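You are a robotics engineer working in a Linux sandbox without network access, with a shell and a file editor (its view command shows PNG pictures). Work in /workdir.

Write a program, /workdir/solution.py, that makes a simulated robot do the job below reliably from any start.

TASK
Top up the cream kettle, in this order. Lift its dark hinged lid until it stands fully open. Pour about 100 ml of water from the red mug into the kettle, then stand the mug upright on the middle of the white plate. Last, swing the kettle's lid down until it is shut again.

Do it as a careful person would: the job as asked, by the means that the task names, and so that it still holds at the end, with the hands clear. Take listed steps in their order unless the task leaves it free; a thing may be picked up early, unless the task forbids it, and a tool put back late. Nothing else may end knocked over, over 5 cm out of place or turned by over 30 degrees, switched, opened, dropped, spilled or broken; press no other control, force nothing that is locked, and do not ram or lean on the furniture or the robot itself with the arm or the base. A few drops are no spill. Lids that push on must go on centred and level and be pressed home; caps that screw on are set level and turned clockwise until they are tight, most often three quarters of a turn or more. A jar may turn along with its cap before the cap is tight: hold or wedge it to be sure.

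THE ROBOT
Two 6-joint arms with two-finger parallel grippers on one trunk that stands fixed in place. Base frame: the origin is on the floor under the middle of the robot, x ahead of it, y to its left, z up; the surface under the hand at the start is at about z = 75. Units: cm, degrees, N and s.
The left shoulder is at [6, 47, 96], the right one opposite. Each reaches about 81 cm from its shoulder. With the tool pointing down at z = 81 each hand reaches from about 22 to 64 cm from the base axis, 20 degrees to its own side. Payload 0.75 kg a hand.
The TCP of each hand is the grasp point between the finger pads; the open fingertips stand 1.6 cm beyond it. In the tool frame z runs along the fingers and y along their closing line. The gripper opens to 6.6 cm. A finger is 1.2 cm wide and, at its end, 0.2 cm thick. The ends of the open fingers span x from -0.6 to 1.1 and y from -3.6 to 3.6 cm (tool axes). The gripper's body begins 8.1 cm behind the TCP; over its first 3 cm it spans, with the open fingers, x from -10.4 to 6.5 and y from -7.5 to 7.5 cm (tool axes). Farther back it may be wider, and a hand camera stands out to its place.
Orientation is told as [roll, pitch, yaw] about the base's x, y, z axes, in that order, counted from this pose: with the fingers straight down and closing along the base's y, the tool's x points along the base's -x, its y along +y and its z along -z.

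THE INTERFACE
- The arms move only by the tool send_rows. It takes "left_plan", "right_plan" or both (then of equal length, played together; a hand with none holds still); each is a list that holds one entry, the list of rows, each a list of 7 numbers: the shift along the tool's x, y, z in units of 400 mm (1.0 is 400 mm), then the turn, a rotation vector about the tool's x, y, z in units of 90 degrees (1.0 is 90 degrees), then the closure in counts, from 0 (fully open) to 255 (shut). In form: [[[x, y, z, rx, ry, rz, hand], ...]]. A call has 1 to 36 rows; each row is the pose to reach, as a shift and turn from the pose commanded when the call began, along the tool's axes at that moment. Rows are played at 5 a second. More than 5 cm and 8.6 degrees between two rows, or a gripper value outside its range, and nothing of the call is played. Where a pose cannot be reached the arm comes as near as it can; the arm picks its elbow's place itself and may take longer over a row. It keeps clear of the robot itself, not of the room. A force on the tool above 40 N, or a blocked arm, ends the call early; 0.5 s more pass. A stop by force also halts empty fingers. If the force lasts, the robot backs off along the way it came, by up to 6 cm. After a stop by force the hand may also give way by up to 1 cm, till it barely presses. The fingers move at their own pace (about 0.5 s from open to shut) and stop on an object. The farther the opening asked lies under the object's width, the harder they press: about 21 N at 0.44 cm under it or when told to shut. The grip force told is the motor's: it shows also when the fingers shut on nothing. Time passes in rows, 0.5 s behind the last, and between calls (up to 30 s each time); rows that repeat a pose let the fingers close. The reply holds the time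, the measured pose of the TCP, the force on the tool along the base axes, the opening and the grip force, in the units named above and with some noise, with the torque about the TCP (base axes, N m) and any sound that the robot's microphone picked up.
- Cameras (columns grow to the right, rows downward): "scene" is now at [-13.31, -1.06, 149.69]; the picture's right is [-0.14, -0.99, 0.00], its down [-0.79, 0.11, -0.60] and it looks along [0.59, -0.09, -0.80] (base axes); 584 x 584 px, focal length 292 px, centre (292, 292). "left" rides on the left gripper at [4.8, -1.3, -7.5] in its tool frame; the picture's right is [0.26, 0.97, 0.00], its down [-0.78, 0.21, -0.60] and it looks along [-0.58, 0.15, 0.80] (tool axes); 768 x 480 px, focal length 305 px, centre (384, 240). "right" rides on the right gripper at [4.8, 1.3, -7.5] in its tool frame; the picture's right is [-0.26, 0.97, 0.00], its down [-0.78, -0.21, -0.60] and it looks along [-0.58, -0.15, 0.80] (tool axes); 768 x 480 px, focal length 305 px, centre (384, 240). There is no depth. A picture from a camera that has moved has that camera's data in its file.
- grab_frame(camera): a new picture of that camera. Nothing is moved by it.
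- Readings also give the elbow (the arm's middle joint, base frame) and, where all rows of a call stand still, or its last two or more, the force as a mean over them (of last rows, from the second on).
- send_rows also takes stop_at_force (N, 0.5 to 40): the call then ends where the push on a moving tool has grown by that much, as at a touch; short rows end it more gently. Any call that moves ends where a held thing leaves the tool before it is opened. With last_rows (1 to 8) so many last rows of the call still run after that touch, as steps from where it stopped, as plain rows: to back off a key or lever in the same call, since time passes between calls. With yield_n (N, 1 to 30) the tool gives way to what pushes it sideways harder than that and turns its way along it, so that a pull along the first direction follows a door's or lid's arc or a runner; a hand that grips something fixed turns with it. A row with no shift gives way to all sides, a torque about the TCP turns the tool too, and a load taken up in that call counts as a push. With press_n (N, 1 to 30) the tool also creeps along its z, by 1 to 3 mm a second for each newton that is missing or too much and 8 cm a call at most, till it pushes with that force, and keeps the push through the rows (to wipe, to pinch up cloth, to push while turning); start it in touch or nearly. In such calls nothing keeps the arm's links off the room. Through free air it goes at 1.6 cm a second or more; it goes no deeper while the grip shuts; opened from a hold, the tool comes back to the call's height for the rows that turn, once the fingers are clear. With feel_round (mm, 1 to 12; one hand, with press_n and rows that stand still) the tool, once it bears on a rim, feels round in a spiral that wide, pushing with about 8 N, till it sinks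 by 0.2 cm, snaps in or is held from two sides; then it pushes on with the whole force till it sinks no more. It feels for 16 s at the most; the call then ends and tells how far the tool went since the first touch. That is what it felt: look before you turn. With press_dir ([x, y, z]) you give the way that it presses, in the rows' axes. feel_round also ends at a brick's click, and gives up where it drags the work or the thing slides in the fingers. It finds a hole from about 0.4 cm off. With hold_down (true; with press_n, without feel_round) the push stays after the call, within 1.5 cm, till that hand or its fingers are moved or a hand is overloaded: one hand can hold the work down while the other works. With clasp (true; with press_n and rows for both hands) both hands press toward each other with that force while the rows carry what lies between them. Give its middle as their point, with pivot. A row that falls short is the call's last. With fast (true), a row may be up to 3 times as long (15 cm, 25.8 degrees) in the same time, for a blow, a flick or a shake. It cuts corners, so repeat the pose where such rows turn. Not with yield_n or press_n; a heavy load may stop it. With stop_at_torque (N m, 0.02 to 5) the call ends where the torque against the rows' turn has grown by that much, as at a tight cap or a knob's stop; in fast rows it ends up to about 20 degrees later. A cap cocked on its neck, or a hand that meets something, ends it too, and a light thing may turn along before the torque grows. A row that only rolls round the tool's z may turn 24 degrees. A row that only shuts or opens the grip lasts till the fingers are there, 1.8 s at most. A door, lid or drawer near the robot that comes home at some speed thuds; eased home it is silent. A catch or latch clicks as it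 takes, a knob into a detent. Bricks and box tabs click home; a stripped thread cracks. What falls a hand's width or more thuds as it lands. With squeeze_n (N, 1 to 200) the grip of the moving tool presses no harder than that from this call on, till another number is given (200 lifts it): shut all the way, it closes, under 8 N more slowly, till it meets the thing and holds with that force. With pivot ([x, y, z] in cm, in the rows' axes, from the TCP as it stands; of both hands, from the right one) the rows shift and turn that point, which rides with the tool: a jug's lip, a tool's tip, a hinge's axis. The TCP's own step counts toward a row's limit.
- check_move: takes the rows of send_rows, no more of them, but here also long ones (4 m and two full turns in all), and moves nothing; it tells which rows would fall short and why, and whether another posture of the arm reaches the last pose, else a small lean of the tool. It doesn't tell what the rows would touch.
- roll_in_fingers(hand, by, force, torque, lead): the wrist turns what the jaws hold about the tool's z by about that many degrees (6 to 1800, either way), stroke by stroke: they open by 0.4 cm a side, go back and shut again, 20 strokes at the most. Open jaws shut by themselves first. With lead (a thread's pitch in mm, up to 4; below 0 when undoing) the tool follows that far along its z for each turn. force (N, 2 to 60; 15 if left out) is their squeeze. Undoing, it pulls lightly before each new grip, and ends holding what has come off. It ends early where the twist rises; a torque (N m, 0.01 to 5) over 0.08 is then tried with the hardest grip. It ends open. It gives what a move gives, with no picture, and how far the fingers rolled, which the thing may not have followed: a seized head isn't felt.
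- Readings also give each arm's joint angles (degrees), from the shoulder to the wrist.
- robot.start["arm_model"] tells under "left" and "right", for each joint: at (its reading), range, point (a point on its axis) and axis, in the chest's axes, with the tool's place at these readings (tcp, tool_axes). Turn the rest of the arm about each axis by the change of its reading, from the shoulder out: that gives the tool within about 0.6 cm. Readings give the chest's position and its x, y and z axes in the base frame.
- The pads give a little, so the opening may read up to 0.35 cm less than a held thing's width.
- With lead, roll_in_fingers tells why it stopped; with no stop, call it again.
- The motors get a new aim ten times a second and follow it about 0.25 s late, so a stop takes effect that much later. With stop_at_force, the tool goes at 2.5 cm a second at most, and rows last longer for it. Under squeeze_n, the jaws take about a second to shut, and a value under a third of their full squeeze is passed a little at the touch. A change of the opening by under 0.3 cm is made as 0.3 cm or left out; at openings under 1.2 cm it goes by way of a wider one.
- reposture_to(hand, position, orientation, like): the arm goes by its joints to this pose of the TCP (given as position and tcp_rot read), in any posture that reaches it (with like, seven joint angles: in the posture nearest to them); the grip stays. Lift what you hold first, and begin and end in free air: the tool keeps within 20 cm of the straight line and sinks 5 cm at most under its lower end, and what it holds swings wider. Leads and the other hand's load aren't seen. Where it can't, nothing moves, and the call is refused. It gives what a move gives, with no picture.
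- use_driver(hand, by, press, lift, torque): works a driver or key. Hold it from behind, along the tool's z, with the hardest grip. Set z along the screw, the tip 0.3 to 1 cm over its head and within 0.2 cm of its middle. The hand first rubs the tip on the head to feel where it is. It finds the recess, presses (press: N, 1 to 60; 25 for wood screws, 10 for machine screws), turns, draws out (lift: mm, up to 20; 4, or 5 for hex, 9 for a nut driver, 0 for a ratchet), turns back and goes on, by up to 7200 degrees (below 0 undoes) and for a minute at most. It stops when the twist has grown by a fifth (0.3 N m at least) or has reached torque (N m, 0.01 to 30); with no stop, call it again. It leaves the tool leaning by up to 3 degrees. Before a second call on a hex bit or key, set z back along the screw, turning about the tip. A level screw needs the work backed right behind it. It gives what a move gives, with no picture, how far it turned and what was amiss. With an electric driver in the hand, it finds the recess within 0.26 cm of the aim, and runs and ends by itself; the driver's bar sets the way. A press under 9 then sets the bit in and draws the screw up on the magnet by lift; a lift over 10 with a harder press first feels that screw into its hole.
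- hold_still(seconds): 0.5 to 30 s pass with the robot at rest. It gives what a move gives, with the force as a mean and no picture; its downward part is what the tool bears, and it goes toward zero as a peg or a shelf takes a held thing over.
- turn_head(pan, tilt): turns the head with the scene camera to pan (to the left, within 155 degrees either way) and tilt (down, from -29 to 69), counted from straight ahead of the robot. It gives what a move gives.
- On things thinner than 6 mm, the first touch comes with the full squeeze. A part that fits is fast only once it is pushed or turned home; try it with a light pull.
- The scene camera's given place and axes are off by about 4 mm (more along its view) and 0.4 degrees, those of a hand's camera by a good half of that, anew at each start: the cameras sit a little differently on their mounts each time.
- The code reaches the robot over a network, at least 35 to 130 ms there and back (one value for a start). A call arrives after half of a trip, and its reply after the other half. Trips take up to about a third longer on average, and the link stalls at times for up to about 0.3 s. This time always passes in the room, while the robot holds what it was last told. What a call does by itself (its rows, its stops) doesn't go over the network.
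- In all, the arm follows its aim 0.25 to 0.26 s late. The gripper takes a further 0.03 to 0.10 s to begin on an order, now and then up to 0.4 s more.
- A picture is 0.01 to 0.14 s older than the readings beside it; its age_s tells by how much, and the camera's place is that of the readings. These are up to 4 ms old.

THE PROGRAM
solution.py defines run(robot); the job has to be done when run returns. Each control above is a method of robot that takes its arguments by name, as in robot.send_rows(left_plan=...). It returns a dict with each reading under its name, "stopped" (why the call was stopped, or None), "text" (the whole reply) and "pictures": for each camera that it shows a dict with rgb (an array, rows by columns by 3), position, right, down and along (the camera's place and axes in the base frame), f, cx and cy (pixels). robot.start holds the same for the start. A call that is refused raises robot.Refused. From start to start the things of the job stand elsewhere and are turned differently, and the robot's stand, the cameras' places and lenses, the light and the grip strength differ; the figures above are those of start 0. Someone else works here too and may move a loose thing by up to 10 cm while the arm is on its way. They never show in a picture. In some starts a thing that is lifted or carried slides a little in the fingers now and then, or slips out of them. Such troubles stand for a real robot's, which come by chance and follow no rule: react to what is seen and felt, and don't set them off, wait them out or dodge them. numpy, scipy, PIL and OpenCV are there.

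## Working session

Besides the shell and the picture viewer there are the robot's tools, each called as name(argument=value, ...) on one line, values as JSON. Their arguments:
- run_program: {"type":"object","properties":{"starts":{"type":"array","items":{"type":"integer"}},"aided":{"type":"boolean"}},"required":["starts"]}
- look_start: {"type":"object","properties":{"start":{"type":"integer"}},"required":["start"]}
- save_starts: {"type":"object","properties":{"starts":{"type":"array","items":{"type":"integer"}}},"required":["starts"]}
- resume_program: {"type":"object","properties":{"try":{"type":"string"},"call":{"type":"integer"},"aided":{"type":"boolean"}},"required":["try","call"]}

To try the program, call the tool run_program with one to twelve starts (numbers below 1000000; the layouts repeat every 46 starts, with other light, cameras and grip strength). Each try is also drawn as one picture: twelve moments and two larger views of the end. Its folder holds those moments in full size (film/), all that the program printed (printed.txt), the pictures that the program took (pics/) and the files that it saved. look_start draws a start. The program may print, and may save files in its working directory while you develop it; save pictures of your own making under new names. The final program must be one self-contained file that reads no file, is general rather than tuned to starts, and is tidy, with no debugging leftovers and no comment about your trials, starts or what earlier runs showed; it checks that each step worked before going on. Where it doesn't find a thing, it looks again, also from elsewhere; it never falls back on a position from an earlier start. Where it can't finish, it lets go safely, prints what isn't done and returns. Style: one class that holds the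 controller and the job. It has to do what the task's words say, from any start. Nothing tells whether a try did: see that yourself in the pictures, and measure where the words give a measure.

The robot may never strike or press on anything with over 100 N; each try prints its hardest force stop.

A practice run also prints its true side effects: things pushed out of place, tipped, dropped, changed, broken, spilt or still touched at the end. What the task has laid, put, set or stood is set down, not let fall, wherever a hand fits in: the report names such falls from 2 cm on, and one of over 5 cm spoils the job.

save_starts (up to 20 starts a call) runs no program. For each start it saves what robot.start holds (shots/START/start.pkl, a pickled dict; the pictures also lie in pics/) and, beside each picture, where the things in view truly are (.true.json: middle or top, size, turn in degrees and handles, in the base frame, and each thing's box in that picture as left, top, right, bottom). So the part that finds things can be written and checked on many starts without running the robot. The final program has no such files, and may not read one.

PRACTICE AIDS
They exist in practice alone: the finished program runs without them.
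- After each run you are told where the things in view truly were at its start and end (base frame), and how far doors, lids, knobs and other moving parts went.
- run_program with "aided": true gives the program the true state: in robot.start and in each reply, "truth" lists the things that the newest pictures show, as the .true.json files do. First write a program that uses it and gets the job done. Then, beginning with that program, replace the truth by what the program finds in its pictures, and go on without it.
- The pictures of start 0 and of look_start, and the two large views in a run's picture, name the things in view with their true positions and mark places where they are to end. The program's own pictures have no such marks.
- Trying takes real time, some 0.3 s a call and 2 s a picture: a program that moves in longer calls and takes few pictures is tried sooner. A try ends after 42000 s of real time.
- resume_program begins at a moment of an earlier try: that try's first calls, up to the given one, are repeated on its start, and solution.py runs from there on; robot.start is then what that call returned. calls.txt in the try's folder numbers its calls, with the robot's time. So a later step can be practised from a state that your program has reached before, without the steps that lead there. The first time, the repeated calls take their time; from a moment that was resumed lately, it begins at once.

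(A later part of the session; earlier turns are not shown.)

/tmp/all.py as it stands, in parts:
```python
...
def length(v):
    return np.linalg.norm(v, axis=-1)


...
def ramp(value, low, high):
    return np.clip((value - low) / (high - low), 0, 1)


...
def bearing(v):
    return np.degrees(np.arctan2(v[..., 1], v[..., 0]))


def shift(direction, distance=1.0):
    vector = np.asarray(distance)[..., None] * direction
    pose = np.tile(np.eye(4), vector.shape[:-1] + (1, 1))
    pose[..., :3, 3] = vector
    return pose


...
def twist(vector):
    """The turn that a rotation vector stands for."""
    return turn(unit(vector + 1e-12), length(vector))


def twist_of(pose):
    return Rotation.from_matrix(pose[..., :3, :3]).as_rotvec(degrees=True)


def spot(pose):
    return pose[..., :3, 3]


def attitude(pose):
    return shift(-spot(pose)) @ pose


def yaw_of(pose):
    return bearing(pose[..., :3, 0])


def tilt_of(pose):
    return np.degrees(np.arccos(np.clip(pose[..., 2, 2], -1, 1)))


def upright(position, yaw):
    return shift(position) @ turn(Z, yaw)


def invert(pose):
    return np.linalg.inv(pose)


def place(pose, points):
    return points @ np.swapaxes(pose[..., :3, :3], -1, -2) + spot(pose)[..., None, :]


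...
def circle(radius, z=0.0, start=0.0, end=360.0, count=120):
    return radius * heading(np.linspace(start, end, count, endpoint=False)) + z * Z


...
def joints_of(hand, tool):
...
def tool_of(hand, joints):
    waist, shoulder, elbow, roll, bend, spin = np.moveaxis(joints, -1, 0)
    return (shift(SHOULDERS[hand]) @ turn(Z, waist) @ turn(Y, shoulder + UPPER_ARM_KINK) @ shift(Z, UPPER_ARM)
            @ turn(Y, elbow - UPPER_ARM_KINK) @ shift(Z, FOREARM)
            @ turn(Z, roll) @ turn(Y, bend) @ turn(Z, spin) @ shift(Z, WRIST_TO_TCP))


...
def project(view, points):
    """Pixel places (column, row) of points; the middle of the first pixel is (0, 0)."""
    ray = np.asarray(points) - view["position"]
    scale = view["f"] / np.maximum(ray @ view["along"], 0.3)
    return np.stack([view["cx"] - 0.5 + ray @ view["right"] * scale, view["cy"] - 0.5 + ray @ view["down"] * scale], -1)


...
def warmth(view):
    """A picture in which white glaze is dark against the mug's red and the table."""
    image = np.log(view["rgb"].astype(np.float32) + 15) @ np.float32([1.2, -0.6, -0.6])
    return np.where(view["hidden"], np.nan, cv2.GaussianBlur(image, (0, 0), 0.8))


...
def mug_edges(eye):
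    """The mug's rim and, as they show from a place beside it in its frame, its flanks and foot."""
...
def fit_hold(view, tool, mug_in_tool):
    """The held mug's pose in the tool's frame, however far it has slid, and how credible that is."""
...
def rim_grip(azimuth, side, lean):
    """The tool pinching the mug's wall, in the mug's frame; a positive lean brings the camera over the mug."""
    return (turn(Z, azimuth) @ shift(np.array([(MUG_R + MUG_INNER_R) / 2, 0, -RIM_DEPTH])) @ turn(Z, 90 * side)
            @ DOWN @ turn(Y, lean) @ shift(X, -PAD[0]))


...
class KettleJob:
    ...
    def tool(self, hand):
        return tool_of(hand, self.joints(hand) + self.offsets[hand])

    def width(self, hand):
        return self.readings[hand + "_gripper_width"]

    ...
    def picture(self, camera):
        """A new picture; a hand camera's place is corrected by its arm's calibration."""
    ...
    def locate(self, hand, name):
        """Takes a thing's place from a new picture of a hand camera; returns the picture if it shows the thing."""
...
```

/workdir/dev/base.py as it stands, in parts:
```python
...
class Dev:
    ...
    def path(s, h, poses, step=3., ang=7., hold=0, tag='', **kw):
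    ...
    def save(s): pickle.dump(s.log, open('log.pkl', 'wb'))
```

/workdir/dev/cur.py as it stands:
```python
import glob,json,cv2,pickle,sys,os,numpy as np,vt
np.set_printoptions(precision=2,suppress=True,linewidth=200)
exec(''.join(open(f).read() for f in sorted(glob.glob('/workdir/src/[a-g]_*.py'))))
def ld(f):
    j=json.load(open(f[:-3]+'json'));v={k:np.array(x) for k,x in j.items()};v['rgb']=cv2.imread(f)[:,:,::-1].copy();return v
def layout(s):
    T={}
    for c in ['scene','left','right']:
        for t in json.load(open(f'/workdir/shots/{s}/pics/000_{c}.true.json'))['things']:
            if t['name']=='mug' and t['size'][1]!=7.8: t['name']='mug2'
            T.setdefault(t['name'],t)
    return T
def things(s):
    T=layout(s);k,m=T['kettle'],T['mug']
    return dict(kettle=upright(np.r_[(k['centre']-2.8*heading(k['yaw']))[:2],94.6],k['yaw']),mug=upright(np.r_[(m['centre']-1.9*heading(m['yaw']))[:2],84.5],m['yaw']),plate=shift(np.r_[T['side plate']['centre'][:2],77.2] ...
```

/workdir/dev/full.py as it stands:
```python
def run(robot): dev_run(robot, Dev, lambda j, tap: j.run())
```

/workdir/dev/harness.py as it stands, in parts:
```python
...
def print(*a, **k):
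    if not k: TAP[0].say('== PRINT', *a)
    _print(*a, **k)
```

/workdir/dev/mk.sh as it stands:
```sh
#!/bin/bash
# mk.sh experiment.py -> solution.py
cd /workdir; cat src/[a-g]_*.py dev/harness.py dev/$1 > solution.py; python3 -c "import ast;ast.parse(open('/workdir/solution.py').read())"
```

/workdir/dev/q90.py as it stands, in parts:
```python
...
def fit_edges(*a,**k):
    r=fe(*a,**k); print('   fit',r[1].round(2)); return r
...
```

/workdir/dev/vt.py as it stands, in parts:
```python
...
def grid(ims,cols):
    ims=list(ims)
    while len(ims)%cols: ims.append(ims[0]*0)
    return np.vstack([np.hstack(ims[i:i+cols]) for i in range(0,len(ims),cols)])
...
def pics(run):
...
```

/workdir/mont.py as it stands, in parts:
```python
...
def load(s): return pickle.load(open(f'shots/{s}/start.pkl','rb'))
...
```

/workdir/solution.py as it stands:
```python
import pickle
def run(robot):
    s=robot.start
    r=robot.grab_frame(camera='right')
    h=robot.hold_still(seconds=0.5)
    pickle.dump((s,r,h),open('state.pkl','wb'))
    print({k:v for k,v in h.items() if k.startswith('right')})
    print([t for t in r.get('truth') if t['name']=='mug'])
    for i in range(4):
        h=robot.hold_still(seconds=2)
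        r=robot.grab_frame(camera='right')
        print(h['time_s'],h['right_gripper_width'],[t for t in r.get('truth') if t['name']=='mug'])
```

View /tmp/a.png

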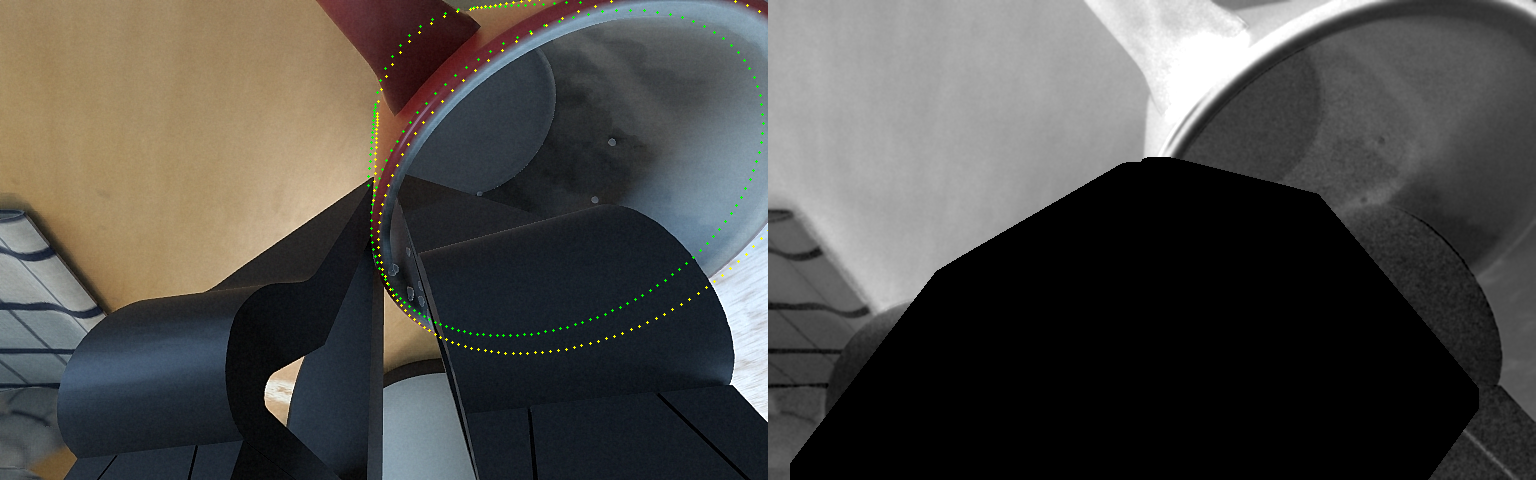

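```bash
cd /workdir/dev; cat vt.py | head -60; ls *.pkl 2>/dev/null; grep -l "fit_hold" *.py; grep -c "== hold" ../runs/*/dev.txt | grep -v ":0" | wc -l;  cat ../runs/0[3-6]*/dev.txt | grep "== hold" | wc -l
```

```text
import pickle,json,cv2,numpy as np
def load(s): return pickle.load(open(f'/workdir/shots/{s}/start.pkl','rb'))
def truth(s):
    T={}
    for c in ['scene','left','right']:
        for t in json.load(open(f'/workdir/shots/{s}/pics/000_{c}.true.json'))['things']: T.setdefault(t['name'],t)
    return T
def proj(p,X):
    D=np.asarray(X,float)-p['position']; z=D@p['along']
    return np.stack([p['cx']+p['f']*(D@p['right'])/z,p['cy']+p['f']*(D@p['down'])/z],-1)
def plan(p,c,half,n,rot=0):
    g=np.linspace(half,-half,n); X,Y=np.meshgrid(g,g,indexing='ij')
    cs,sn=np.cos(np.radians(rot)),np.sin(np.radians(rot))
    uv=proj(p,np.stack([c[0]+cs*X-sn*Y,c[1]+sn*X+cs*Y,np.full_like(X,c[2])],-1)).astype(np.float32)-.5
    return cv2.remap(p['rgb'],uv[...,0],uv[...,1],cv2.INTER_CUBIC)
def grid(ims,cols):
    ims=list(ims)
    while len(ims)%cols: ims.append(ims[0]*0)
    return np.vstack([np.hstack(ims[i:i+cols]) for i in range(0,len(ims),cols)])
def out(im,name='a'): cv2.imwrite(f'/workdir/v/{name}.png',im[:,:,::-1])
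def label(im,t):
    im=np.ascontiguousarray(im); cv2.putText(im,str(t),(3,15),0,.5,(255,255,0),1); return im
def log(run):
    import glob
    L=pickle.load(open(f'/workdir/runs/{run}/log.pkl','rb'));R=[a for f in sorted(glob.glob(f'/workdir/runs/{run}/rgb*.pkl')) for a in pickle.load(open(f,'rb'))]
    for p,a in zip([p for _,r in L for p in (r.get('pictures') or {}).values()],R): p['rgb']=a
    return L
def pics(run):
    L=log(run);P=[];last=L[0][1];T={}
    for i,(t,r) in enumerate(L):
        if 'left_position' in r: last=r
        for th in r.get('truth') or []:
            if th['name']=='mug' and th['size'][1]!=7.8: continue
            T[th['name']]=th
        if i:
            for c,p in r.get('pictures',{}).items(): P.append(dict(p,cam=c,tag=t,last=last,T=dict(T),job=r.get('job'),call=i))
    return P
def plane(p,o,a,b,ra,rb,s):
    A,B=np.meshgrid(np.arange(ra[0],ra[1],1/s),np.arange(rb[0],rb[1],1/s))
    uv=proj(p,o+A[...,None]*a+B[...,None]*b).astype(np.float32)-.5
    im=cv2.remap(p['rgb'],uv[...,0],uv[...,1],cv2.INTER_CUBIC)
    im=(255*(im/255.)**.55).astype(np.uint8)
    st=2 if s<40 else 1
    for x in range(int(ra[0]),int(ra[1]),st):
        cv2.putText(im,str(x),(int((x-ra[0])*s)-5,12),0,.4,(255,255,0),1)
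        for y in range(int(rb[0]),int(rb[1]),st):
            cv2.circle(im,(int((x-ra[0])*s),int((y-rb[0])*s)),1,(255,0,0),-1)
            if x==int(ra[0]): cv2.putText(im,str(y),(2,int((y-rb[0])*s)+4),0,.4,(255,255,0),1)
    return im
q15.py
q90.py
76
454
```

```bash
cd /workdir/dev; cat > q91.py <<'E'
# dataset of held-mug pictures
from cur import *
os.makedirs('/workdir/hold',exist_ok=True)
n=0
for d in sorted(glob.glob('/workdir/runs/*/log.pkl')):
    run=d.split('/')[-2]
    if not os.path.exists(d[:-7]+'dev.txt') or '== hold' not in open(d[:-7]+'dev.txt').read(): continue
    try: P=vt.pics(run)
    except Exception as e: print(run,e); continue
    out=[]
    for p in P:
        J=p['job']
        if not J or J.get('mug_in_tool') is None or p['cam']!=J.get('holder') or 'mug' not in p['T'] or 'rgb' not in p or 'camera_shift' not in J: continue
        class R:
            start=p['last']
            def grab_frame(s,camera): return {'pictures':{camera:{k:p[k] for k in('rgb','position','right','down','along','f','cx','cy')}}}
        j=KettleJob(R()); j.offsets=J['offsets']; j.camera_shift=J['camera_shift']
        if j.width(p['cam'])<.15: continue
        v=j.picture(p['cam'])
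        out.append(dict(run=run,call=p['call'],tag=p['tag'],cam=p['cam'],view=v,tool=j.tool(p['cam']),prior=J['mug_in_tool'],T=p['T']['mug'],w=j.width(p['cam'])))
    if out: pickle.dump(out,open(f'/workdir/hold/{run}.pkl','wb')); n+=len(out)
print(n)
E
time python q91.py; du -sh ../hold
```

```text
544
766M	../hold
real	0m12.446s
user	0m6.273s
sys	0m2.688s
```

```bash
cd /workdir/dev; cat > q92.py <<'E'
from cur import *
import cur
from multiprocessing import Pool
def err(d,m):
    w=d['tool']@m;T=d['T']
    return length(place(w,np.array([[1.9,0,-4.75]]))[0]-T['centre']), tilt_of(w)-T['tilt']
def allfits(view, tool, mug_in_tool):
    image = warmth(view)
    def refine(mug, widths):
        edges = mug_edges(spot(invert(tool @ mug) @ view["pose"]))
        edges = np.column_stack([place(mug, edges[:, :3]), place(attitude(mug), edges[:, 3:6]), edges[:, 6]])
        moved, share = fit_edges(view, image, edges, tool, IN_HAND, widths)
        mug = invert(tool) @ moved @ mug
        return mug, share - ramp(length(twist_of(mug @ invert(mug_in_tool))), 12, 100)
    F=[refine(mug_in_tool, (0.35, 0.18, 0.1))]
    for down, aside in itertools.product((0, 1.5, 3, -1), (0, 1, -1)):
        rough = refine(shift(np.array([aside, 0, down])) @ mug_in_tool, (1.2, 0.7, 0.35))[0]
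        F.append(refine(rough, (0.35, 0.18, 0.1)))
    return F
def work(f):
    out=[]
    for d in pickle.load(open(f,'rb')):
        F=allfits(d['view'],d['tool'],d['prior'])
        out.append(dict({k:v for k,v in d.items() if k!='view'},F=F,E=[err(d,m) for m,_ in F],E0=err(d,d['prior'])))
    return out
if __name__=='__main__':
    with Pool(2) as p: R=sum(p.map(work,sorted(glob.glob('/workdir/hold/*.pkl')),1),[])
    pickle.dump(R,open('/tmp/fits.pkl','wb'))
E
export OMP_NUM_THREADS=1 OPENBLAS_NUM_THREADS=1; time python q92.py
```

```text
real	5m6.208s
user	10m4.948s
sys	0m0.943s
```

```bash
cd /workdir/dev; cat > q93.py <<'E'
from cur import *
R=pickle.load(open('/tmp/fits.pkl','rb'))
first=np.array([r['F'][0][1] for r in R]); e=np.array([r['E'][0][0] for r in R])
print('first share pct',np.percentile(first,[1,5,10,25,50]), 'err',np.percentile(e,[50,90,95,99]))
for r in R:
    sh=np.array([s for _,s in r['F']]);E=np.array(r['E']);good=E[:,0]<1.5
    bg=sh[good].max() if good.any() else -1; bb=sh[~good].max() if (~good).any() else -1
    if sh[0]<.72 or not good[0] or bb>bg-.15:
        k=np.where(~good,sh,-9).argmax()
        print(r['run'],r['call'],r['tag'][:22],r['cam'][0],'az%.0f'%bearing(spot(invert(r['prior']))),'y%.0f'%r['prior'][1,3],'w',r['w'],'e0 %.1f first %.2f e%.1f | good %.2f bad %.2f e%.1f t%.0f'%(r['E0'][0],sh[0],E[0,0],bg,bb,*E[k]))
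E
python q93.py > /tmp/o.txt; wc -l /tmp/o.txt; head -1 /tmp/o.txt; tail -n +2 /tmp/o.txt | awk '$1>"018"' | head -90
```

```text
169 /tmp/o.txt
first share pct [0.2  0.48 0.61 0.7  0.79] err [0.61 1.12 1.29 2.04]
021_start34 52 pick_up>check_hold>che r az64 y3 w 0.46 e0 0.4 first 0.66 e0.5 | good 0.74 bad 0.12 e2.5 t18
027_start10 189 check_hold>see_hold>se l az-96 y-3 w 0.55 e0 0.9 first 0.68 e0.7 | good 0.69 bad 0.42 e2.0 t-3
027_start10 204 put_back>see_hold>see_ l az-95 y-3 w 0.52 e0 0.6 first 0.70 e0.6 | good 0.70 bad 0.26 e2.8 t3
027_start34 98 check_hold>see_hold>se l az-116 y3 w 0.38 e0 3.4 first 0.23 e3.2 | good 0.85 bad 0.33 e3.4 t-5
027_start34 102 put_back>see_hold>see_ l az-116 y3 w 0.38 e0 3.5 first 0.38 e2.9 | good 0.99 bad 0.38 e2.9 t-1
027_start34 149 check_hold>see_hold>se l az-119 y4 w 0.42 e0 0.4 first 0.68 e0.4 | good 0.68 bad 0.31 e3.1 t2
027_start34 153 check_hold>see_hold>se l az-118 y4 w 0.42 e0 0.5 first 0.63 e0.3 | good 0.65 bad 0.35 e3.0 t1
027_start34 156 check_hold>see_hold>se l az-122 y4 w 0.4 e0 0.7 first 0.46 e0.9 | good 0.70 bad 0.30 e1.8 t-2
027_start34 160 check_hold>see_hold>se l az-123 y4 w 0.4 e0 1.0 first 0.61 e0.4 | good 0.75 bad 0.31 e1.7 t0
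027_start48 156 check_hold>see_hold>se l az-91 y3 w 0.44 e0 0.9 first 0.65 e0.4 | good 0.94 bad 0.28 e5.3 t7
027_start48 160 check_hold>see_hold>se l az-84 y3 w 0.44 e0 0.5 first 0.62 e0.5 | good 0.79 bad 0.34 e3.8 t-3
027_start48 163 check_hold>see_hold>se l az-85 y3 w 0.44 e0 0.4 first 0.66 e0.5 | good 0.75 bad 0.34 e2.4 t-4
027_start48 167 check_hold>see_hold>se l az-84 y3 w 0.43 e0 0.3 first 0.62 e0.4 | good 0.75 bad 0.29 e1.7 t-3
027_start48 173 put_back>see_hold>see_ l az-82 y3 w 0.37 e0 0.7 first 0.68 e0.6 | good 0.95 bad -1.00 e0.6 t-0
027_start48 213 check_hold>see_hold>se r az-123 y-4 w 0.35 e0 0.6 first 0.66 e0.7 | good 0.68 bad 0.22 e2.1 t8
027_start49 101 check_hold>see_hold>se r az95 y4 w 0.36 e0 0.5 first 0.71 e0.4 | good 0.76 bad 0.07 e3.0 t24
027_start49 145 check_hold>see_hold>se l az64 y4 w 0.59 e0 0.3 first 0.64 e0.4 | good 0.64 bad 0.38 e1.7 t-2
027_start49 148 check_hold>see_hold>se l az66 y4 w 0.59 e0 0.5 first 0.62 e0.3 | good 0.62 bad 0.40 e1.6 t-9
027_start49 152 check_hold>see_hold>se l az64 y4 w 0.57 e0 0.3 first 0.63 e0.3 | good 0.76 bad 0.33 e2.0 t2
027_start67 139 check_hold>see_hold>se l az59 y4 w 0.74 e0 1.8 first 0.59 e1.3 | good 0.84 bad -1.00 e1.3 t1
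027_start67 141 put_back>see_hold>see_ l az59 y4 w 0.79 e0 1.9 first 0.55 e1.2 | good 0.82 bad 0.77 e1.5 t-0
027_start67 180 check_hold>see_hold>se l az60 y3 w 0.67 e0 1.3 first 0.27 e1.1 | good 0.70 bad 0.62 e1.5 t2
027_start67 183 put_back>see_hold>see_ l az60 y3 w 0.67 e0 1.3 first 0.18 e1.2 | good 0.69 bad 0.43 e2.8 t1
027_start67 222 check_hold>see_hold>se l az57 y3 w 0.72 e0 1.4 first 0.09 e1.4 | good 0.69 bad 0.67 e1.6 t0
027_start67 224 put_back>see_hold>see_ l az57 y3 w 0.72 e0 1.5 first 0.11 e1.6 | good 0.75 bad 0.69 e1.6 t1
027_start67 267 check_hold>see_hold>se l az-58 y4 w 0.62 e0 0.8 first 0.69 e0.9 | good 0.86 bad 0.47 e2.3 t10
027_start67 271 check_hold>see_hold>se l az-53 y4 w 0.6 e0 1.2 first 0.70 e1.2 | good 0.70 bad 0.36 e1.6 t1
027_start67 274 check_hold>see_hold>se l az-53 y4 w 0.6 e0 1.1 first 0.51 e1.2 | good 0.57 bad 0.30 e1.6 t-4
027_start67 321 check_hold>see_hold>se l az-55 y4 w 0.62 e0 1.3 first 0.68 e1.3 | good 0.70 bad 0.17 e4.2 t0
027_start67 324 check_hold>see_hold>se l az-55 y4 w 0.62 e0 1.4 first 0.63 e1.4 | good 0.63 bad 0.28 e1.9 t2
027_start67 372 check_hold>see_hold>se l az-56 y4 w 0.55 e0 1.3 first 0.73 e1.3 | good 0.73 bad 0.68 e1.5 t0
027_start67 375 check_hold>see_hold>se l az-56 y4 w 0.55 e0 1.3 first 0.68 e1.4 | good 0.68 bad 0.34 e1.9 t-0
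027_start77 133 check_hold>see_hold>se l az93 y3 w 0.39 e0 0.4 first 0.72 e0.4 | good 0.72 bad 0.33 e1.8 t-2
031_start25 87 check_hold>see_hold>se l az-126 y-4 w 0.59 e0 1.1 first 0.65 e0.7 | good 0.67 bad 0.37 e2.8 t-1
031_start25 129 check_hold>see_hold>se l az-123 y-4 w 0.7 e0 0.2 first 0.70 e0.3 | good 0.78 bad 0.29 e2.7 t1
031_start25 134 check_hold>see_hold>se l az-128 y-4 w 0.7 e0 0.7 first 0.72 e0.7 | good 0.73 bad 0.34 e1.9 t0
031_start25 137 check_hold>see_hold>se l az-128 y-4 w 0.68 e0 0.6 first 0.72 e0.6 | good 0.72 bad 0.19 e2.1 t4
031_start25 141 check_hold>see_hold>se l az-127 y-4 w 0.65 e0 1.0 first 0.16 e0.7 | good 0.84 bad 0.25 e3.0 t-0
031_start25 147 put_back>see_hold>see_ l az-127 y-3 w 0.54 e0 1.1 first 0.40 e1.4 | good 0.94 bad 0.30 e2.4 t-5
031_start25 211 check_hold>see_hold>se l az-100 y-3 w 0.48 e0 0.6 first 0.58 e0.2 | good 0.82 bad 0.47 e2.0 t4
031_start25 242 check_hold>see_hold>se l az-94 y-4 w 0.37 e0 0.4 first 0.65 e0.3 | good 0.84 bad 0.03 e3.7 t62
031_start25 315 check_hold>see_hold>se r az127 y4 w 0.61 e0 1.0 first 0.53 e0.9 | good 0.59 bad 0.47 e1.7 t11
031_start29 83 check_hold>see_hold>se l az57 y-4 w 0.45 e0 0.6 first 0.71 e0.5 | good 0.72 bad 0.34 e2.9 t13
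031_start29 95 check_hold>see_hold>se l az62 y-4 w 0.45 e0 0.2 first 0.72 e0.2 | good 0.72 bad -1.00 e0.2 t0
031_start48 192 check_hold>see_hold>se r az-132 y-4 w 0.5 e0 1.2 first 0.48 e0.7 | good 0.93 bad 0.34 e2.3 t3
031_start48 226 check_hold>see_hold>se r az-121 y-4 w 0.38 e0 0.7 first 0.68 e0.7 | good 0.71 bad 0.24 e3.4 t4
031_start56 210 check_hold>see_hold>se l az-96 y-3 w 0.45 e0 1.8 first 0.16 e1.5 | good 0.70 bad 0.67 e1.8 t2
031_start56 267 put_back>see_hold>see_ l az-97 y-4 w 0.35 e0 1.1 first 0.29 e1.4 | good 0.82 bad 0.49 e1.6 t-7
031_start56 328 check_hold>see_hold>se r az63 y4 w 0.49 e0 0.5 first 0.72 e0.5 | good 0.91 bad -1.00 e0.5 t1
031_start56 331 check_hold>see_hold>se r az73 y4 w 0.49 e0 0.6 first 0.63 e0.6 | good 0.92 bad 0.52 e1.7 t12
031_start67 97 check_hold>see_hold>se r az92 y4 w 0.36 e0 0.5 first 0.71 e0.5 | good 0.71 bad 0.03 e3.7 t10
031_start67 100 check_hold>see_hold>se r az91 y4 w 0.36 e0 0.7 first 0.71 e0.7 | good 0.72 bad 0.04 e3.1 t3
031_start67 146 check_hold>see_hold>se l az-53 y4 w 0.6 e0 0.9 first 0.60 e0.9 | good 0.62 bad 0.27 e2.2 t1
031_start80 168 check_hold>see_hold>se l az117 y-4 w 0.41 e0 1.0 first 0.64 e1.1 | good 0.67 bad 0.57 e1.6 t1
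031_start80 237 check_hold>see_hold>se r az-127 y-4 w 0.37 e0 0.5 first 0.69 e0.4 | good 0.72 bad 0.27 e1.5 t13
037_start46 80 check_hold>see_hold>se l az-65 y-4 w 0.58 e0 0.8 first 0.48 e0.5 | good 0.96 bad 0.49 e3.7 t10
037_start46 94 check_hold>see_hold>se l az-62 y-4 w 0.54 e0 1.4 first 0.97 e1.4 | good 0.97 bad 0.96 e1.5 t1
037_start47 76 check_hold>see_hold>se l az58 y-4 w 0.61 e0 0.5 first 0.32 e0.7 | good 0.67 bad 0.34 e1.6 t-0
037_start47 80 check_hold>see_hold>se l az49 y-4 w 0.53 e0 0.5 first 0.44 e0.4 | good 0.73 bad 0.02 e4.8 t-11
037_start47 92 put_back>see_hold>see_ l az54 y-4 w 0.42 e0 0.6 first 0.70 e0.6 | good 0.71 bad 0.24 e2.1 t4
037_start50 93 check_hold>see_hold>se r az64 y4 w 0.38 e0 0.9 first 0.70 e1.2 | good 0.78 bad 0.38 e2.6 t2
037_start50 96 check_hold>see_hold>se r az61 y4 w 0.38 e0 1.0 first 0.71 e1.0 | good 0.73 bad -0.50 e4.4 t59
037_start50 197 check_hold>see_hold>se r az61 y4 w 0.46 e0 1.0 first 0.71 e1.0 | good 0.74 bad 0.18 e3.8 t10
037_start50 200 check_hold>see_hold>se r az58 y4 w 0.35 e0 1.2 first 0.72 e1.1 | good 0.87 bad 0.15 e6.2 t3
037_start54 133 check_hold>see_hold>se l az115 y-4 w 0.65 e0 0.5 first 0.67 e0.5 | good 0.67 bad 0.36 e2.0 t-18
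037_start54 136 check_hold>see_hold>se l az116 y-4 w 0.65 e0 0.5 first 0.61 e0.5 | good 0.61 bad 0.40 e1.8 t-14
037_start54 140 check_hold>see_hold>se l az117 y-4 w 0.62 e0 0.4 first 0.55 e0.5 | good 0.58 bad 0.39 e1.7 t1
037_start54 178 check_hold>see_hold>se r az93 y4 w 0.35 e0 0.7 first 0.66 e0.8 | good 0.71 bad 0.03 e3.6 t56
037_start62 87 check_hold>see_hold>se l az-94 y-3 w 0.51 e0 0.6 first 0.69 e0.7 | good 0.71 bad 0.40 e2.0 t1
037_start62 128 check_hold>see_hold>se l az-123 y-4 w 0.64 e0 0.6 first 0.24 e0.3 | good 0.65 bad -1.00 e0.3 t1
037_start62 133 check_hold>see_hold>se l az-118 y-4 w 0.64 e0 0.9 first 0.65 e0.9 | good 0.68 bad 0.25 e3.6 t-4
037_start62 136 check_hold>see_hold>se l az-115 y-4 w 0.64 e0 0.9 first 0.72 e0.9 | good 0.74 bad 0.27 e1.7 t0
037_start62 146 put_back>see_hold>see_ l az-118 y-3 w 0.62 e0 0.8 first 0.67 e0.7 | good 0.68 bad 0.46 e1.8 t6
037_start68 112 check_hold>see_hold>se l az-89 y4 w 0.64 e0 0.7 first 0.46 e0.7 | good 0.51 bad 0.32 e3.1 t2
037_start68 115 check_hold>see_hold>se l az-91 y4 w 0.64 e0 0.8 first 0.58 e0.8 | good 0.67 bad 0.34 e2.7 t4
037_start68 119 check_hold>see_hold>se l az-93 y4 w 0.64 e0 0.7 first 0.46 e0.8 | good 0.49 bad 0.35 e1.7 t6
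040_start58 37 check_hold>see_hold>se r az-56 y4 w 0.57 e0 0.9 first 0.64 e0.9 | good 0.87 bad 0.37 e2.6 t-14
041_start51 110 check_hold>see_hold>se r az63 y4 w 0.54 e0 0.3 first 0.43 e0.4 | good 0.70 bad 0.34 e2.2 t2
041_start51 114 check_hold>see_hold>se r az60 y3 w 0.45 e0 0.3 first 0.69 e0.5 | good 0.73 bad 0.13 e2.1 t-9
041_start51 128 put_back>see_hold>see_ r az66 y4 w 0.35 e0 0.8 first 0.25 e1.0 | good 0.87 bad 0.30 e3.3 t2
041_start58 140 check_hold>see_hold>se l az-65 y-4 w 0.48 e0 0.2 first 0.67 e0.3 | good 0.97 bad 0.35 e4.5 t-8
041_start58 150 check_hold>see_hold>se l az-86 y-4 w 0.46 e0 0.6 first 0.66 e0.8 | good 0.97 bad -1.00 e0.8 t-0
041_start58 194 check_hold>see_hold>se r az62 y4 w 0.49 e0 0.5 first 0.67 e0.5 | good 0.83 bad 0.26 e1.8 t0
041_start58 197 check_hold>see_hold>se r az61 y4 w 0.48 e0 0.3 first 0.69 e0.3 | good 0.91 bad 0.32 e1.8 t13
041_start61 111 check_hold>see_hold>se r az61 y4 w 0.55 e0 1.1 first 0.26 e0.8 | good 0.72 bad 0.69 e1.6 t-1
041_start61 114 check_hold>see_hold>se r az51 y4 w 0.37 e0 3.0 first 0.07 e2.7 | good 0.82 bad 0.44 e2.3 t11
041_start61 123 put_back>see_hold>see_ r az41 y4 w 0.44 e0 1.6 first 0.29 e1.0 | good 0.69 bad 0.55 e3.1 t-15
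041_start61 157 check_hold>see_hold>se r az-56 y4 w 0.67 e0 0.6 first 0.54 e0.9 | good 0.80 bad 0.31 e1.7 t-2
041_start61 162 check_hold>see_hold>se r az-57 y3 w 0.67 e0 1.8 first 0.78 e1.9 | good 0.78 bad 0.83 e1.7 t1
041_start61 164 check_hold>see_hold>se r az-64 y3 w 0.67 e0 2.0 first 0.71 e2.0 | good 0.63 bad 0.75 e2.2 t1
```

```bash
cd /workdir/dev; cat > q94.py <<'E'
from q92 import *
s,r,h=pickle.load(open('/workdir/runs/067_start781/state.pkl','rb'))
v=ld('/workdir/runs/066_start781/pics/255_right.png')
class R: 
    start=h
    def grab_frame(s,camera): return {'pictures':{camera:v}}
def case(i):
    rng=np.random.default_rng(i)
    j=KettleJob(R());j.camera_shift['right']=rng.normal(0,.2,3); view=j.picture('right'); tool=j.tool('right')
    mi=shift(rng.normal([0,0,-.3],.25))@twist(rng.normal(0,1,3))@invert(rim_grip(60,1,0))
    return view,tool,mi
def one(i):
    view,tool,mi=case(i)
    b,sh=fit_hold(view,tool,mi)
    return i,sh,b,mi
if __name__=='__main__':
  ims=[]
  with Pool(2) as p:
    for i,sh,b,mi in p.map(one,range(100)):
        if sh<.5 or length(spot(b)-spot(mi))>1.5:
            print(i,sh.round(2),spot(b)-spot(mi),spot(invert(b))[2].round(1),twist_of(b@invert(mi)))
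            view,tool,_=case(i);img=view['rgb'].copy()
            e=mug_edges(spot(invert(tool@b)@view['pose']))
            for q in project(view,place(tool@b,e[:,:3])): cv2.circle(img,tuple(int(x) for x in q),2,(255,255,0),-1)
            ims.append(img)
  if ims: vt.out(vt.grid(ims[:2],2))
E
export OMP_NUM_THREADS=1 OPENBLAS_NUM_THREADS=1; time python q94.py
```

```text
real	1m2.618s
user	1m59.299s
sys	0m0.249s
```

```bash
cd /workdir/dev; ./mk.sh full.py; echo ok
```

```text
ok
```

run_program(starts=[781,746], aided=true)

```text
start 781: the program ran to its end; ended at 763 s after 248 calls; force stops 0; side effects: none; picture: runs/068_start781/film.png
truly, at the start (base frame, cm): kettle lid middle [52.9, 18.4, 94.9], turned to -0.0 degrees (shut 0.0, open 82.0); mug middle [29.9, -14.5, 79.7], turned 156.0 degrees; kettle middle [50.3, 19.5, 84.8], turned 158.0 degrees; side plate middle [30.8, -39.7, 76.1], turned 8.0 degrees; teaspoon middle [35.0, 65.0, 75.7], turned -90.0 degrees
truly, at the end (base frame, cm): kettle lid middle [53.0, 18.5, 94.9], turned to -0.0 degrees (shut 0.0, open 82.0); mug middle [30.3, -41.3, 80.2], turned -118.0 degrees; kettle middle [50.5, 19.7, 84.8], turned 154.0 degrees; side plate middle [30.8, -39.7, 76.1], turned 8.0 degrees; teaspoon middle [35.0, 65.0, 75.7], turned -90.0 degrees; lid middle [57.0, 37.0, 85.3], turned -80.0 degrees
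truly, parts that move: kettle lid turns from 0 (shut) to 82 (open) degrees: -0 at the start, -0 to 82 on the way, -0 at the end; dial turns from 0 (shut) to 355 (open) degrees: 0 at the start, 0 to 0 on the way, 0 at the end; kettle switch turns from 0 (shut) to 14 (open) degrees: -0 at the start, -0 to -0 on the way, 0 at the end
poured about 96 ml
done

start 746: the program ran to its end; ended at 725 s after 225 calls; force stops 0; side effects: none; picture: runs/068_start746/film.png
truly, at the start (base frame, cm): kettle lid middle [61.9, 18.9, 94.9], turned to -0.0 degrees (shut 0.0, open 82.0); mug middle [37.5, -3.7, 79.7], turned -166.0 degrees; kettle middle [59.1, 18.6, 84.8], turned -173.0 degrees; side plate middle [33.9, -23.0, 76.1], turned -89.0 degrees
truly, at the end (base frame, cm): kettle lid middle [62.0, 19.3, 94.9], turned to -0.0 degrees (shut 0.0, open 82.0); mug middle [32.4, -23.3, 80.2], turned -174.0 degrees; kettle middle [59.2, 19.4, 84.8], turned 180.0 degrees; side plate middle [33.9, -23.0, 76.1], turned -89.0 degrees; lid middle [62.0, 47.0, 85.3], turned -80.0 degrees; teaspoon middle [40.0, 75.0, 75.7], turned -90.0 degrees
truly, parts that move: kettle lid turns from 0 (shut) to 82 (open) degrees: -0 at the start, -0 to 82 on the way, -0 at the end; kettle switch turns from 0 (shut) to 14 (open) degrees: -0 at the start, -0 to -0 on the way, 0 at the end; kitchen scale tare button slides from 0 (shut) to 2 (open) mm: -0 at the start, -0 to -0 on the way, -0 at the end
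poured about 94 ml
done
```

```bash
cd /workdir/dev; ls ../runs/066_start781/pics/*right.png | sed 's/.*\///' | tr '\n' ' '; grep -E "CAL|survey" ../runs/068_start781/dev.txt; cat > q95.py <<'E'
from q92 import *
s,r,h=pickle.load(open('/workdir/runs/067_start781/state.pkl','rb'))
L=pickle.load(open('/workdir/runs/068_start781/log.pkl','rb'));J=L[-1][1]['job']
def pose(v): return np.vstack([np.column_stack([v[k] for k in("right","down","along","position")]),[0,0,0,1]])
class R: 
    start=s
    def grab_frame(s,camera): return {'pictures':{camera:s.v}}
rob=R();j=KettleJob(rob)
cam=invert(j.tool('right'))@pose(r['pictures']['right'])
def use(n):
    rob.v=ld(f'/workdir/runs/066_start781/pics/{n}_right.png'); q=joints_of('right',pose(rob.v)@invert(cam)); j.joints=lambda hand:q
j.offsets=J['offsets'];j.camera_shift=J['camera_shift'];j.calibrated={'right'}
j.things={'mug':upright(np.array([29.8,.6,84.5]),-102)}
for n in (247,249):
    use(n);j.locate('right','mug');print(spot(j.things['mug']),yaw_of(j.things['mug']))
use(255);tool=j.tool('right');view=j.picture('right')
print(spot(tool))
def one(i):
    rng=np.random.default_rng(i)
    mi=invert(shift(rng.normal([0,0,-2.1],.25))@tool@twist(rng.normal(0,.7,3)))@j.things['mug']
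    return (i,*fit_hold(view,tool,mi),mi)
ims=[]
with Pool(2) as p:
    for i,b,sh,mi in p.map(one,range(200)):
        if i==0 or sh<.5 or length(spot(b)-spot(mi))>1.5:
            print(i,sh.round(2),spot(b)-spot(mi),spot(invert(b))[2].round(1),twist_of(b@invert(mi)))
            img=view['rgb'].copy()
            e=mug_edges(spot(invert(tool@b)@view['pose']))
            for q in project(view,place(tool@b,e[:,:3])): cv2.circle(img,tuple(int(x) for x in q),2,(255,255,0),-1)
            ims.append(img)
vt.out(vt.grid(ims[:2],2))
E
export OMP_NUM_THREADS=1 OPENBLAS_NUM_THREADS=1; time python q95.py
```

```text
000_right.png 086_right.png 098_right.png 101_right.png 104_right.png 107_right.png 110_right.png 113_right.png 114_right.png 117_right.png 119_right.png 126_right.png 130_right.png 213_right.png 219_right.png 220_right.png 222_right.png 224_right.png 234_right.png 235_right.png 242_right.png 244_right.png 245_right.png 247_right.png 249_right.png 255_right.png 5 get_ready>survey>survey PIC 0 scene
== survey lid 0.0 kettle [52.9 18.5 94.6] 158 q0.70 mug [ 31.6 -14.9  84.5] 154 q0.82 plate [ 30.9 -39.   77.2] 0 q0.98
== CAL left [-0.67  0.22 -0.11  2.24  0.27 -2.03] [-0.14  0.03 -0.07]
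== CAL right [ 0.93  0.24 -0.16 -0.63 -0.74  3.09] [-0.01 -0.21  0.35]
204 stand_mug_on_plate>survey>survey PIC 56 scene
== survey lid 82.0 kettle [53.3 19.  94.6] 158 q0.65 mug [ 31.9 -38.8  85.3] 150 q0.56 plate [ 31.  -39.   77.2] 0 q0.79
[29.76  0.53 84.43] -101.96509489723881
[29.82  0.55 84.32] -103.4881448102918
[32.34 -1.76 83.94]
0 0.74 [ 0.3   0.18 -0.04] -2.4 [ 0.57 -0.53  5.55]
real	1m57.978s
user	3m50.731s
sys	0m0.427s
```

```bash
cd /workdir; python - <<'E'
from PIL import Image
n=['224_right','234_right']
im=Image.new('RGB',(1536,480))
for i,k in enumerate(n): im.paste(Image.open(f'runs/066_start781/pics/{k}.png'),((i%2)*768,(i//2)*480))
im.save('/tmp/a.png')
E
sed -n 183,197p runs/066_start781/calls.txt | tr '\n' ';'
cat > solution.py <<'E'
def run(robot):
    s=robot.start
    print({k:v for k,v in s.items() if k.startswith('right') or k in('heard','stopped','time_s')})
    r=robot.grab_frame(camera='right')
    print([t for t in r.get('truth') if t['name']=='mug'][:1])
E
```

```text
183 563.2 s grab_frame;184 568.2 s send_rows;185 568.2 s grab_frame;186 572.0 s send_rows;187 572.1 s grab_frame;188 575.2 s send_rows;189 577.0 s send_rows;190 578.1 s send_rows;191 580.1 s send_rows;192 581.0 s send_rows;193 582.0 s send_rows;194 584.2 s send_rows;195 586.2 s send_rows;196 586.3 s grab_frame;197 587.0 s grab_frame;
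```

View /tmp/a.png

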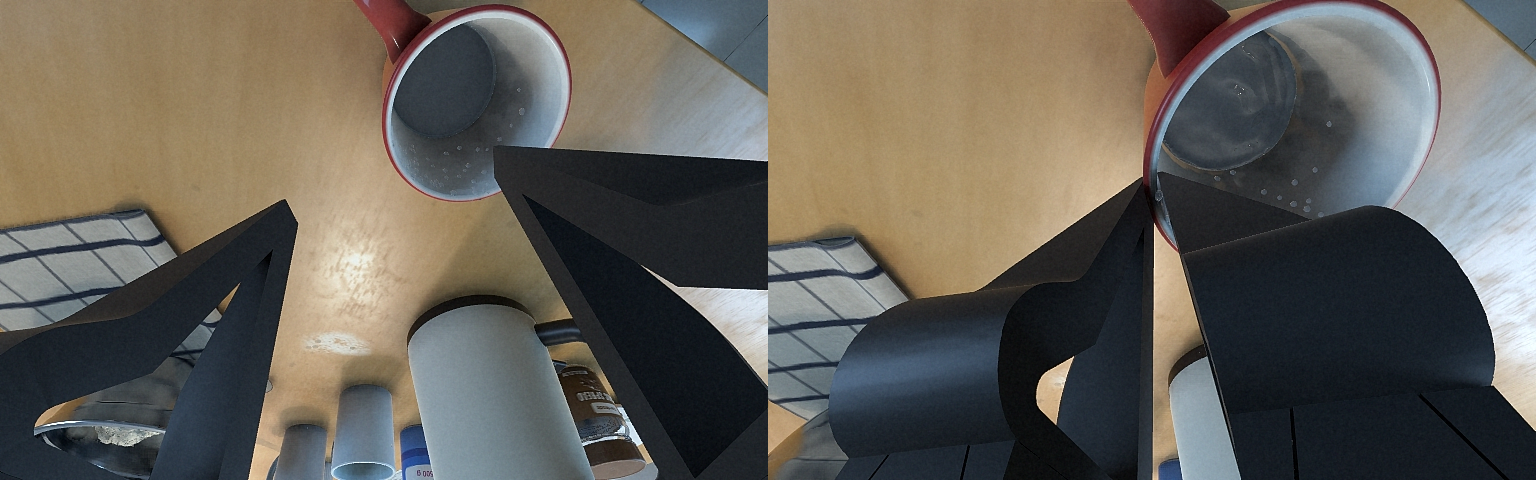

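resume_program(try="066_start781", call=218, aided=true)

```text
start 781: the program ran to its end; ended at 642 s after 1 calls; force stops 0; side effects: mug tipped; spilled 19 ml or g; something was spilt; picture: runs/069_start781/film.png
truly, at the start (base frame, cm): kettle lid middle [52.9, 18.4, 94.9], turned to -0.0 degrees (shut 0.0, open 82.0); mug middle [29.9, -14.5, 79.7], turned 156.0 degrees; kettle middle [50.3, 19.5, 84.8], turned 158.0 degrees; side plate middle [30.8, -39.7, 76.1], turned 8.0 degrees; teaspoon middle [35.0, 65.0, 75.7], turned -90.0 degrees
truly, at the end (base frame, cm): kettle lid middle [48.9, 20.5, 100.6], turned to 82.0 degrees (shut 0.0, open 82.0); mug middle [38.8, -13.1, 78.1], turned -139.0 degrees; kettle middle [50.9, 19.7, 84.8], turned 154.0 degrees; side plate middle [30.8, -39.7, 76.1], turned 8.0 degrees; checked tea towel middle [67.9, -20.7, 75.2], its own corners [[62.0, -39.5, 75.1], [61.9, -39.4, 75.3], [87.4, -23.5, 75.3], [87.5, -23.6, 75.1]], 51% lying open; teaspoon middle [35.0, 65.0, 75.7], turned -90.0 degrees; lid middle [57.0, 37.0, 85.3], turned -80.0 degrees; kettle switch middle [52.9, 29.4, 77.2], turned to 0.0 degrees (shut 0.0, open 14.0); mug middle [73.9, 11.3, 79.8], turned -20.0 degrees; steel mixing bowl middle [77.6, -13.5, 80.2], turned -90.0 degrees; dial middle [55.0, 74.5, 79.8], turned to 0.0 degrees (shut 0.0, open 355.0)
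truly, parts that move: kettle lid turns from 0 (shut) to 82 (open) degrees: -0 at the start, -0 to 82 on the way, 82 at the end; kettle switch turns from 0 (shut) to 14 (open) degrees: 0 at the start, 0 to 0 on the way, 0 at the end; dial turns from 0 (shut) to 355 (open) degrees: 0 at the start, 0 to 0 on the way, 0 at the end
{'stopped': 'stopped in row 9 (right hand): the held thing left the tool; the commanded pose is now the measured one', 'time_s': 642.3, 'right_position': [35.35, -8.05, 90.98], 'right_tcp_rot': [1.4, 0.5, 53.6], 'right_force': [1.2, 2.8, 1.5], 'right_moment': [-0.41, 0.18, 0.03], 'right_gripper_width': 0.0, 'right_grip_force': 17.2, 'right_joint angles': [52.4, 29.9, 0.0, 75.8, 1.4, 75.0, -1.6], 'right_elbow': [18.3, -31.1, 119.02], "right joints allow a turn about the tool's z of": [170.0, -170.0]}
[{'name': 'mug', 'centre': [38.8, -13.1, 78.1], 'size': [11.6, 7.8, 9.5], 'yaw': -139.0, 'tilt': 89, 'foot_top_z': [71.9, 84.2], 'handles': [[35.7, -16.9, 75.7]]}]
```

```bash
cd /workdir/dev; cat > q96.py <<'E'
# height of the mug's foot in carries
from cur import *
H=[]
for d in sorted(sum([glob.glob(f'/workdir/runs/{a}*/log.pkl') for a in sys.argv[1:]],[])):
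    L=pickle.load(open(d,'rb'));out=[];prev=None
    for i,(t,r) in enumerate(L):
        J=r.get('job')
        if J and J['holder'] and J['holder']+'_plan' in r['args'] and t.startswith('bring_over'):
            h=J['holder'];rows=np.array(r['args'][h+'_plan'][0]);T0=tool_of(h,J['commanded'][h])
            T=np.array([T0@shift(x[:3]*40)@twist(x[3:6]*90) for x in rows])
            z=spot(T@J['mug_in_tool'])[:,2]; z=z-z[-1]+spot(J['aimed'][h]@J['mug_in_tool'])[2]-84.5
            if prev==i-1: out[-1]=np.r_[out[-1],z]
            else: out.append(z)
            prev=i
    print(d.split('/')[-2],[f'{z[0]:.0f}>{z.max():.0f}>{z[-1]:.0f} ({len(z)})' for z in out])
E
python q96.py 050 054 055 065 068; cd ..; ls runs/066_start746/pics/*.png | sed 's/.*\///;s/_left.png/l/;s/_right.png/r/;s/_scene.png/S/' | tr '\n' ' '; grep -E "==" runs/068_start746/dev.txt | grep -v confirm | cut -c1-150
```

```text
050_start103 ['21>24>4 (57)', '2>14>5 (33)']
050_start120 ['23>23>4 (48)', '3>12>5 (28)']
050_start125 ['3>7>4 (43)', '21>29>4 (57)', '2>9>5 (46)']
050_start92 ['21>26>4 (120)', '2>12>5 (36)']
050_start95 ['3>7>4 (28)', '26>28>4 (50)', '2>12>5 (40)']
050_start99 ['27>27>4 (43)', '2>14>5 (35)']
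054_start36 ['23>29>5 (76)', '3>12>5 (31)']
054_start37 ['21>26>4 (48)', '2>12>5 (35)']
054_start41 ['22>32>4 (87)', '1>10>5 (33)']
054_start45 ['3>13>4 (45)', '21>25>4 (51)', '2>12>5 (46)']
055_start133 ['22>31>4 (89)', '2>10>5 (27)']
055_start179 ['22>31>4 (81)', '2>9>5 (28)']
055_start41 ['22>36>4 (86)', '2>15>5 (34)']
055_start87 ['22>31>4 (75)', '2>9>5 (27)']
065_start49 ['3>11>4 (27)', '27>31>4 (41)', '2>13>5 (42)']
065_start53 ['26>26>4 (47)', '2>13>5 (35)']
065_start75 ['26>36>4 (72)', '2>13>5 (30)']
065_start82 ['24>37>5 (71)', '3>9>5 (26)']
065_start83 ['21>27>4 (47)', '2>12>5 (35)']
065_start87 ['22>31>4 (75)', '2>9>5 (27)']
068_start746 ['26>32>4 (136)', '2>13>5 (30)']
068_start781 ['4>13>4 (45)', '20>25>4 (51)', '3>12>5 (46)']
000l 000r 000S 006S 007l 010l 012l 015l 022l 024l 028l 029l 035l 039l 053l 059l 065l 077l 082l 083l 092l 093l 097l 100l 106l 110l 113l 123l 132l 138l 145S 146l 149l 150l 154l 158l 164l 167l 169l 176l 182l 189l 196S 197l 199l 200l 205l 208l 215l 218l 223l 230l 237l 238S 240l 249l 256S 257l 259l 260l 264l 268l 272l 274l 278l 289l 297l 303l 311S 312l 314l 315l 319l 325l 331l 335l 337l 346l 351l 353l 354S 356l 360l 366l 372l 374l 378l 383l 389l 390r 398r 400r 403r 410r 413r 417r 418r 421r 422r 424r 426r 434r 437S 438r 446S 447l 449l 455S 468l 475l 476l 478l 481l == survey lid 0.0 kettle [61.4 18.6 94.6] -174 q0.72 mug [39.1 -3.5 84.5] 174 q0.81 plate [ 33.9 -22.9  77.2] 0 q0.96
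== plan free the lid 4.7 left
== CAL left [-0.4   0.16 -0.34 -0.35  0.6  -2.98] [ 0.03  0.12 -0.11]
== plan free the lid 5.1
== plan swing the lid 1.0 left
== plan swing the lid 1.2 [ 0. 40. 10.] swing_by_knob
== plan pour 6.0 0 left
== gauge 131 [5.16 5.22 5.26 4.98]
== plan pour 4.4
== hold -0.3 [-26.1   0.3] w 0.44 tilt 2.1 sh 0.86 3 err [-0.7 -0.3  0.1]
== plan pour 3.6 [30.  75.  12.5  6. ]
== hold -0.4 [-25.1   0.1] w 0.44 tilt 33.1 sh 0.87 33 err [-0.4 -0.4  0.1]
== hold -0.4 [-25.    0.3] w 0.44 tilt 49.8 sh 0.83 50 err [-0.5 -0.4  0. ]
== hold -0.4 [-25.    1.1] w 0.42 tilt 79.6 sh 0.87 80 err [-0.5 -0.4 -0.1]
== hold -0.2 [-21.5  -0.2] w 0.4 tilt 4.0 sh 0.91 5 err [-0.7 -0.3  0. ]
== gauge 36 [7.88 8.   7.86 7.7 ]
== PRINT poured about 94 ml
== CAL right [ 0.49  0.13 -0.41 -0.33  0.79  0.63] [-0.19 -0.22  0.32]
== plan carry the mug 0.2
== hold -2.2 [0.6 0.9] w 0.42 tilt 2.0 sh 0.81 2 err [-0.4 -0.2  0.1]
== hold -1.5 [-1.1  0.9] w 0.34 tilt 2.0 sh 0.80 2 err [-0.3 -0.2  0.2]
== survey lid 82.0 kettle [62.2 19.1 94.6] -178 q0.70 mug [ 34.  -22.9  85.3] -174 q0.74 plate [ 34.  -22.9  77.2] 0 q0.88
== plan swing the lid 1.2 left
== plan swing the lid 1.2 [ 0. 40. 10.] swing_by_knob
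== plan press the lid home 2.4 left
== plan press the lid home 2.4
== PRINT done
```

```bash
cd /workdir; python - <<'E'
from PIL import Image
n=['169','176','182','189','223','230','237','240','289','297','346','351']
im=Image.new('RGB',(1536,720))
for i,k in enumerate(n): im.paste(Image.open(f'runs/066_start746/pics/{k}_left.png').resize((384,240)),((i%4)*384,(i//4)*240))
im.save('/tmp/a.png')
E
```

```text
(no output)
```

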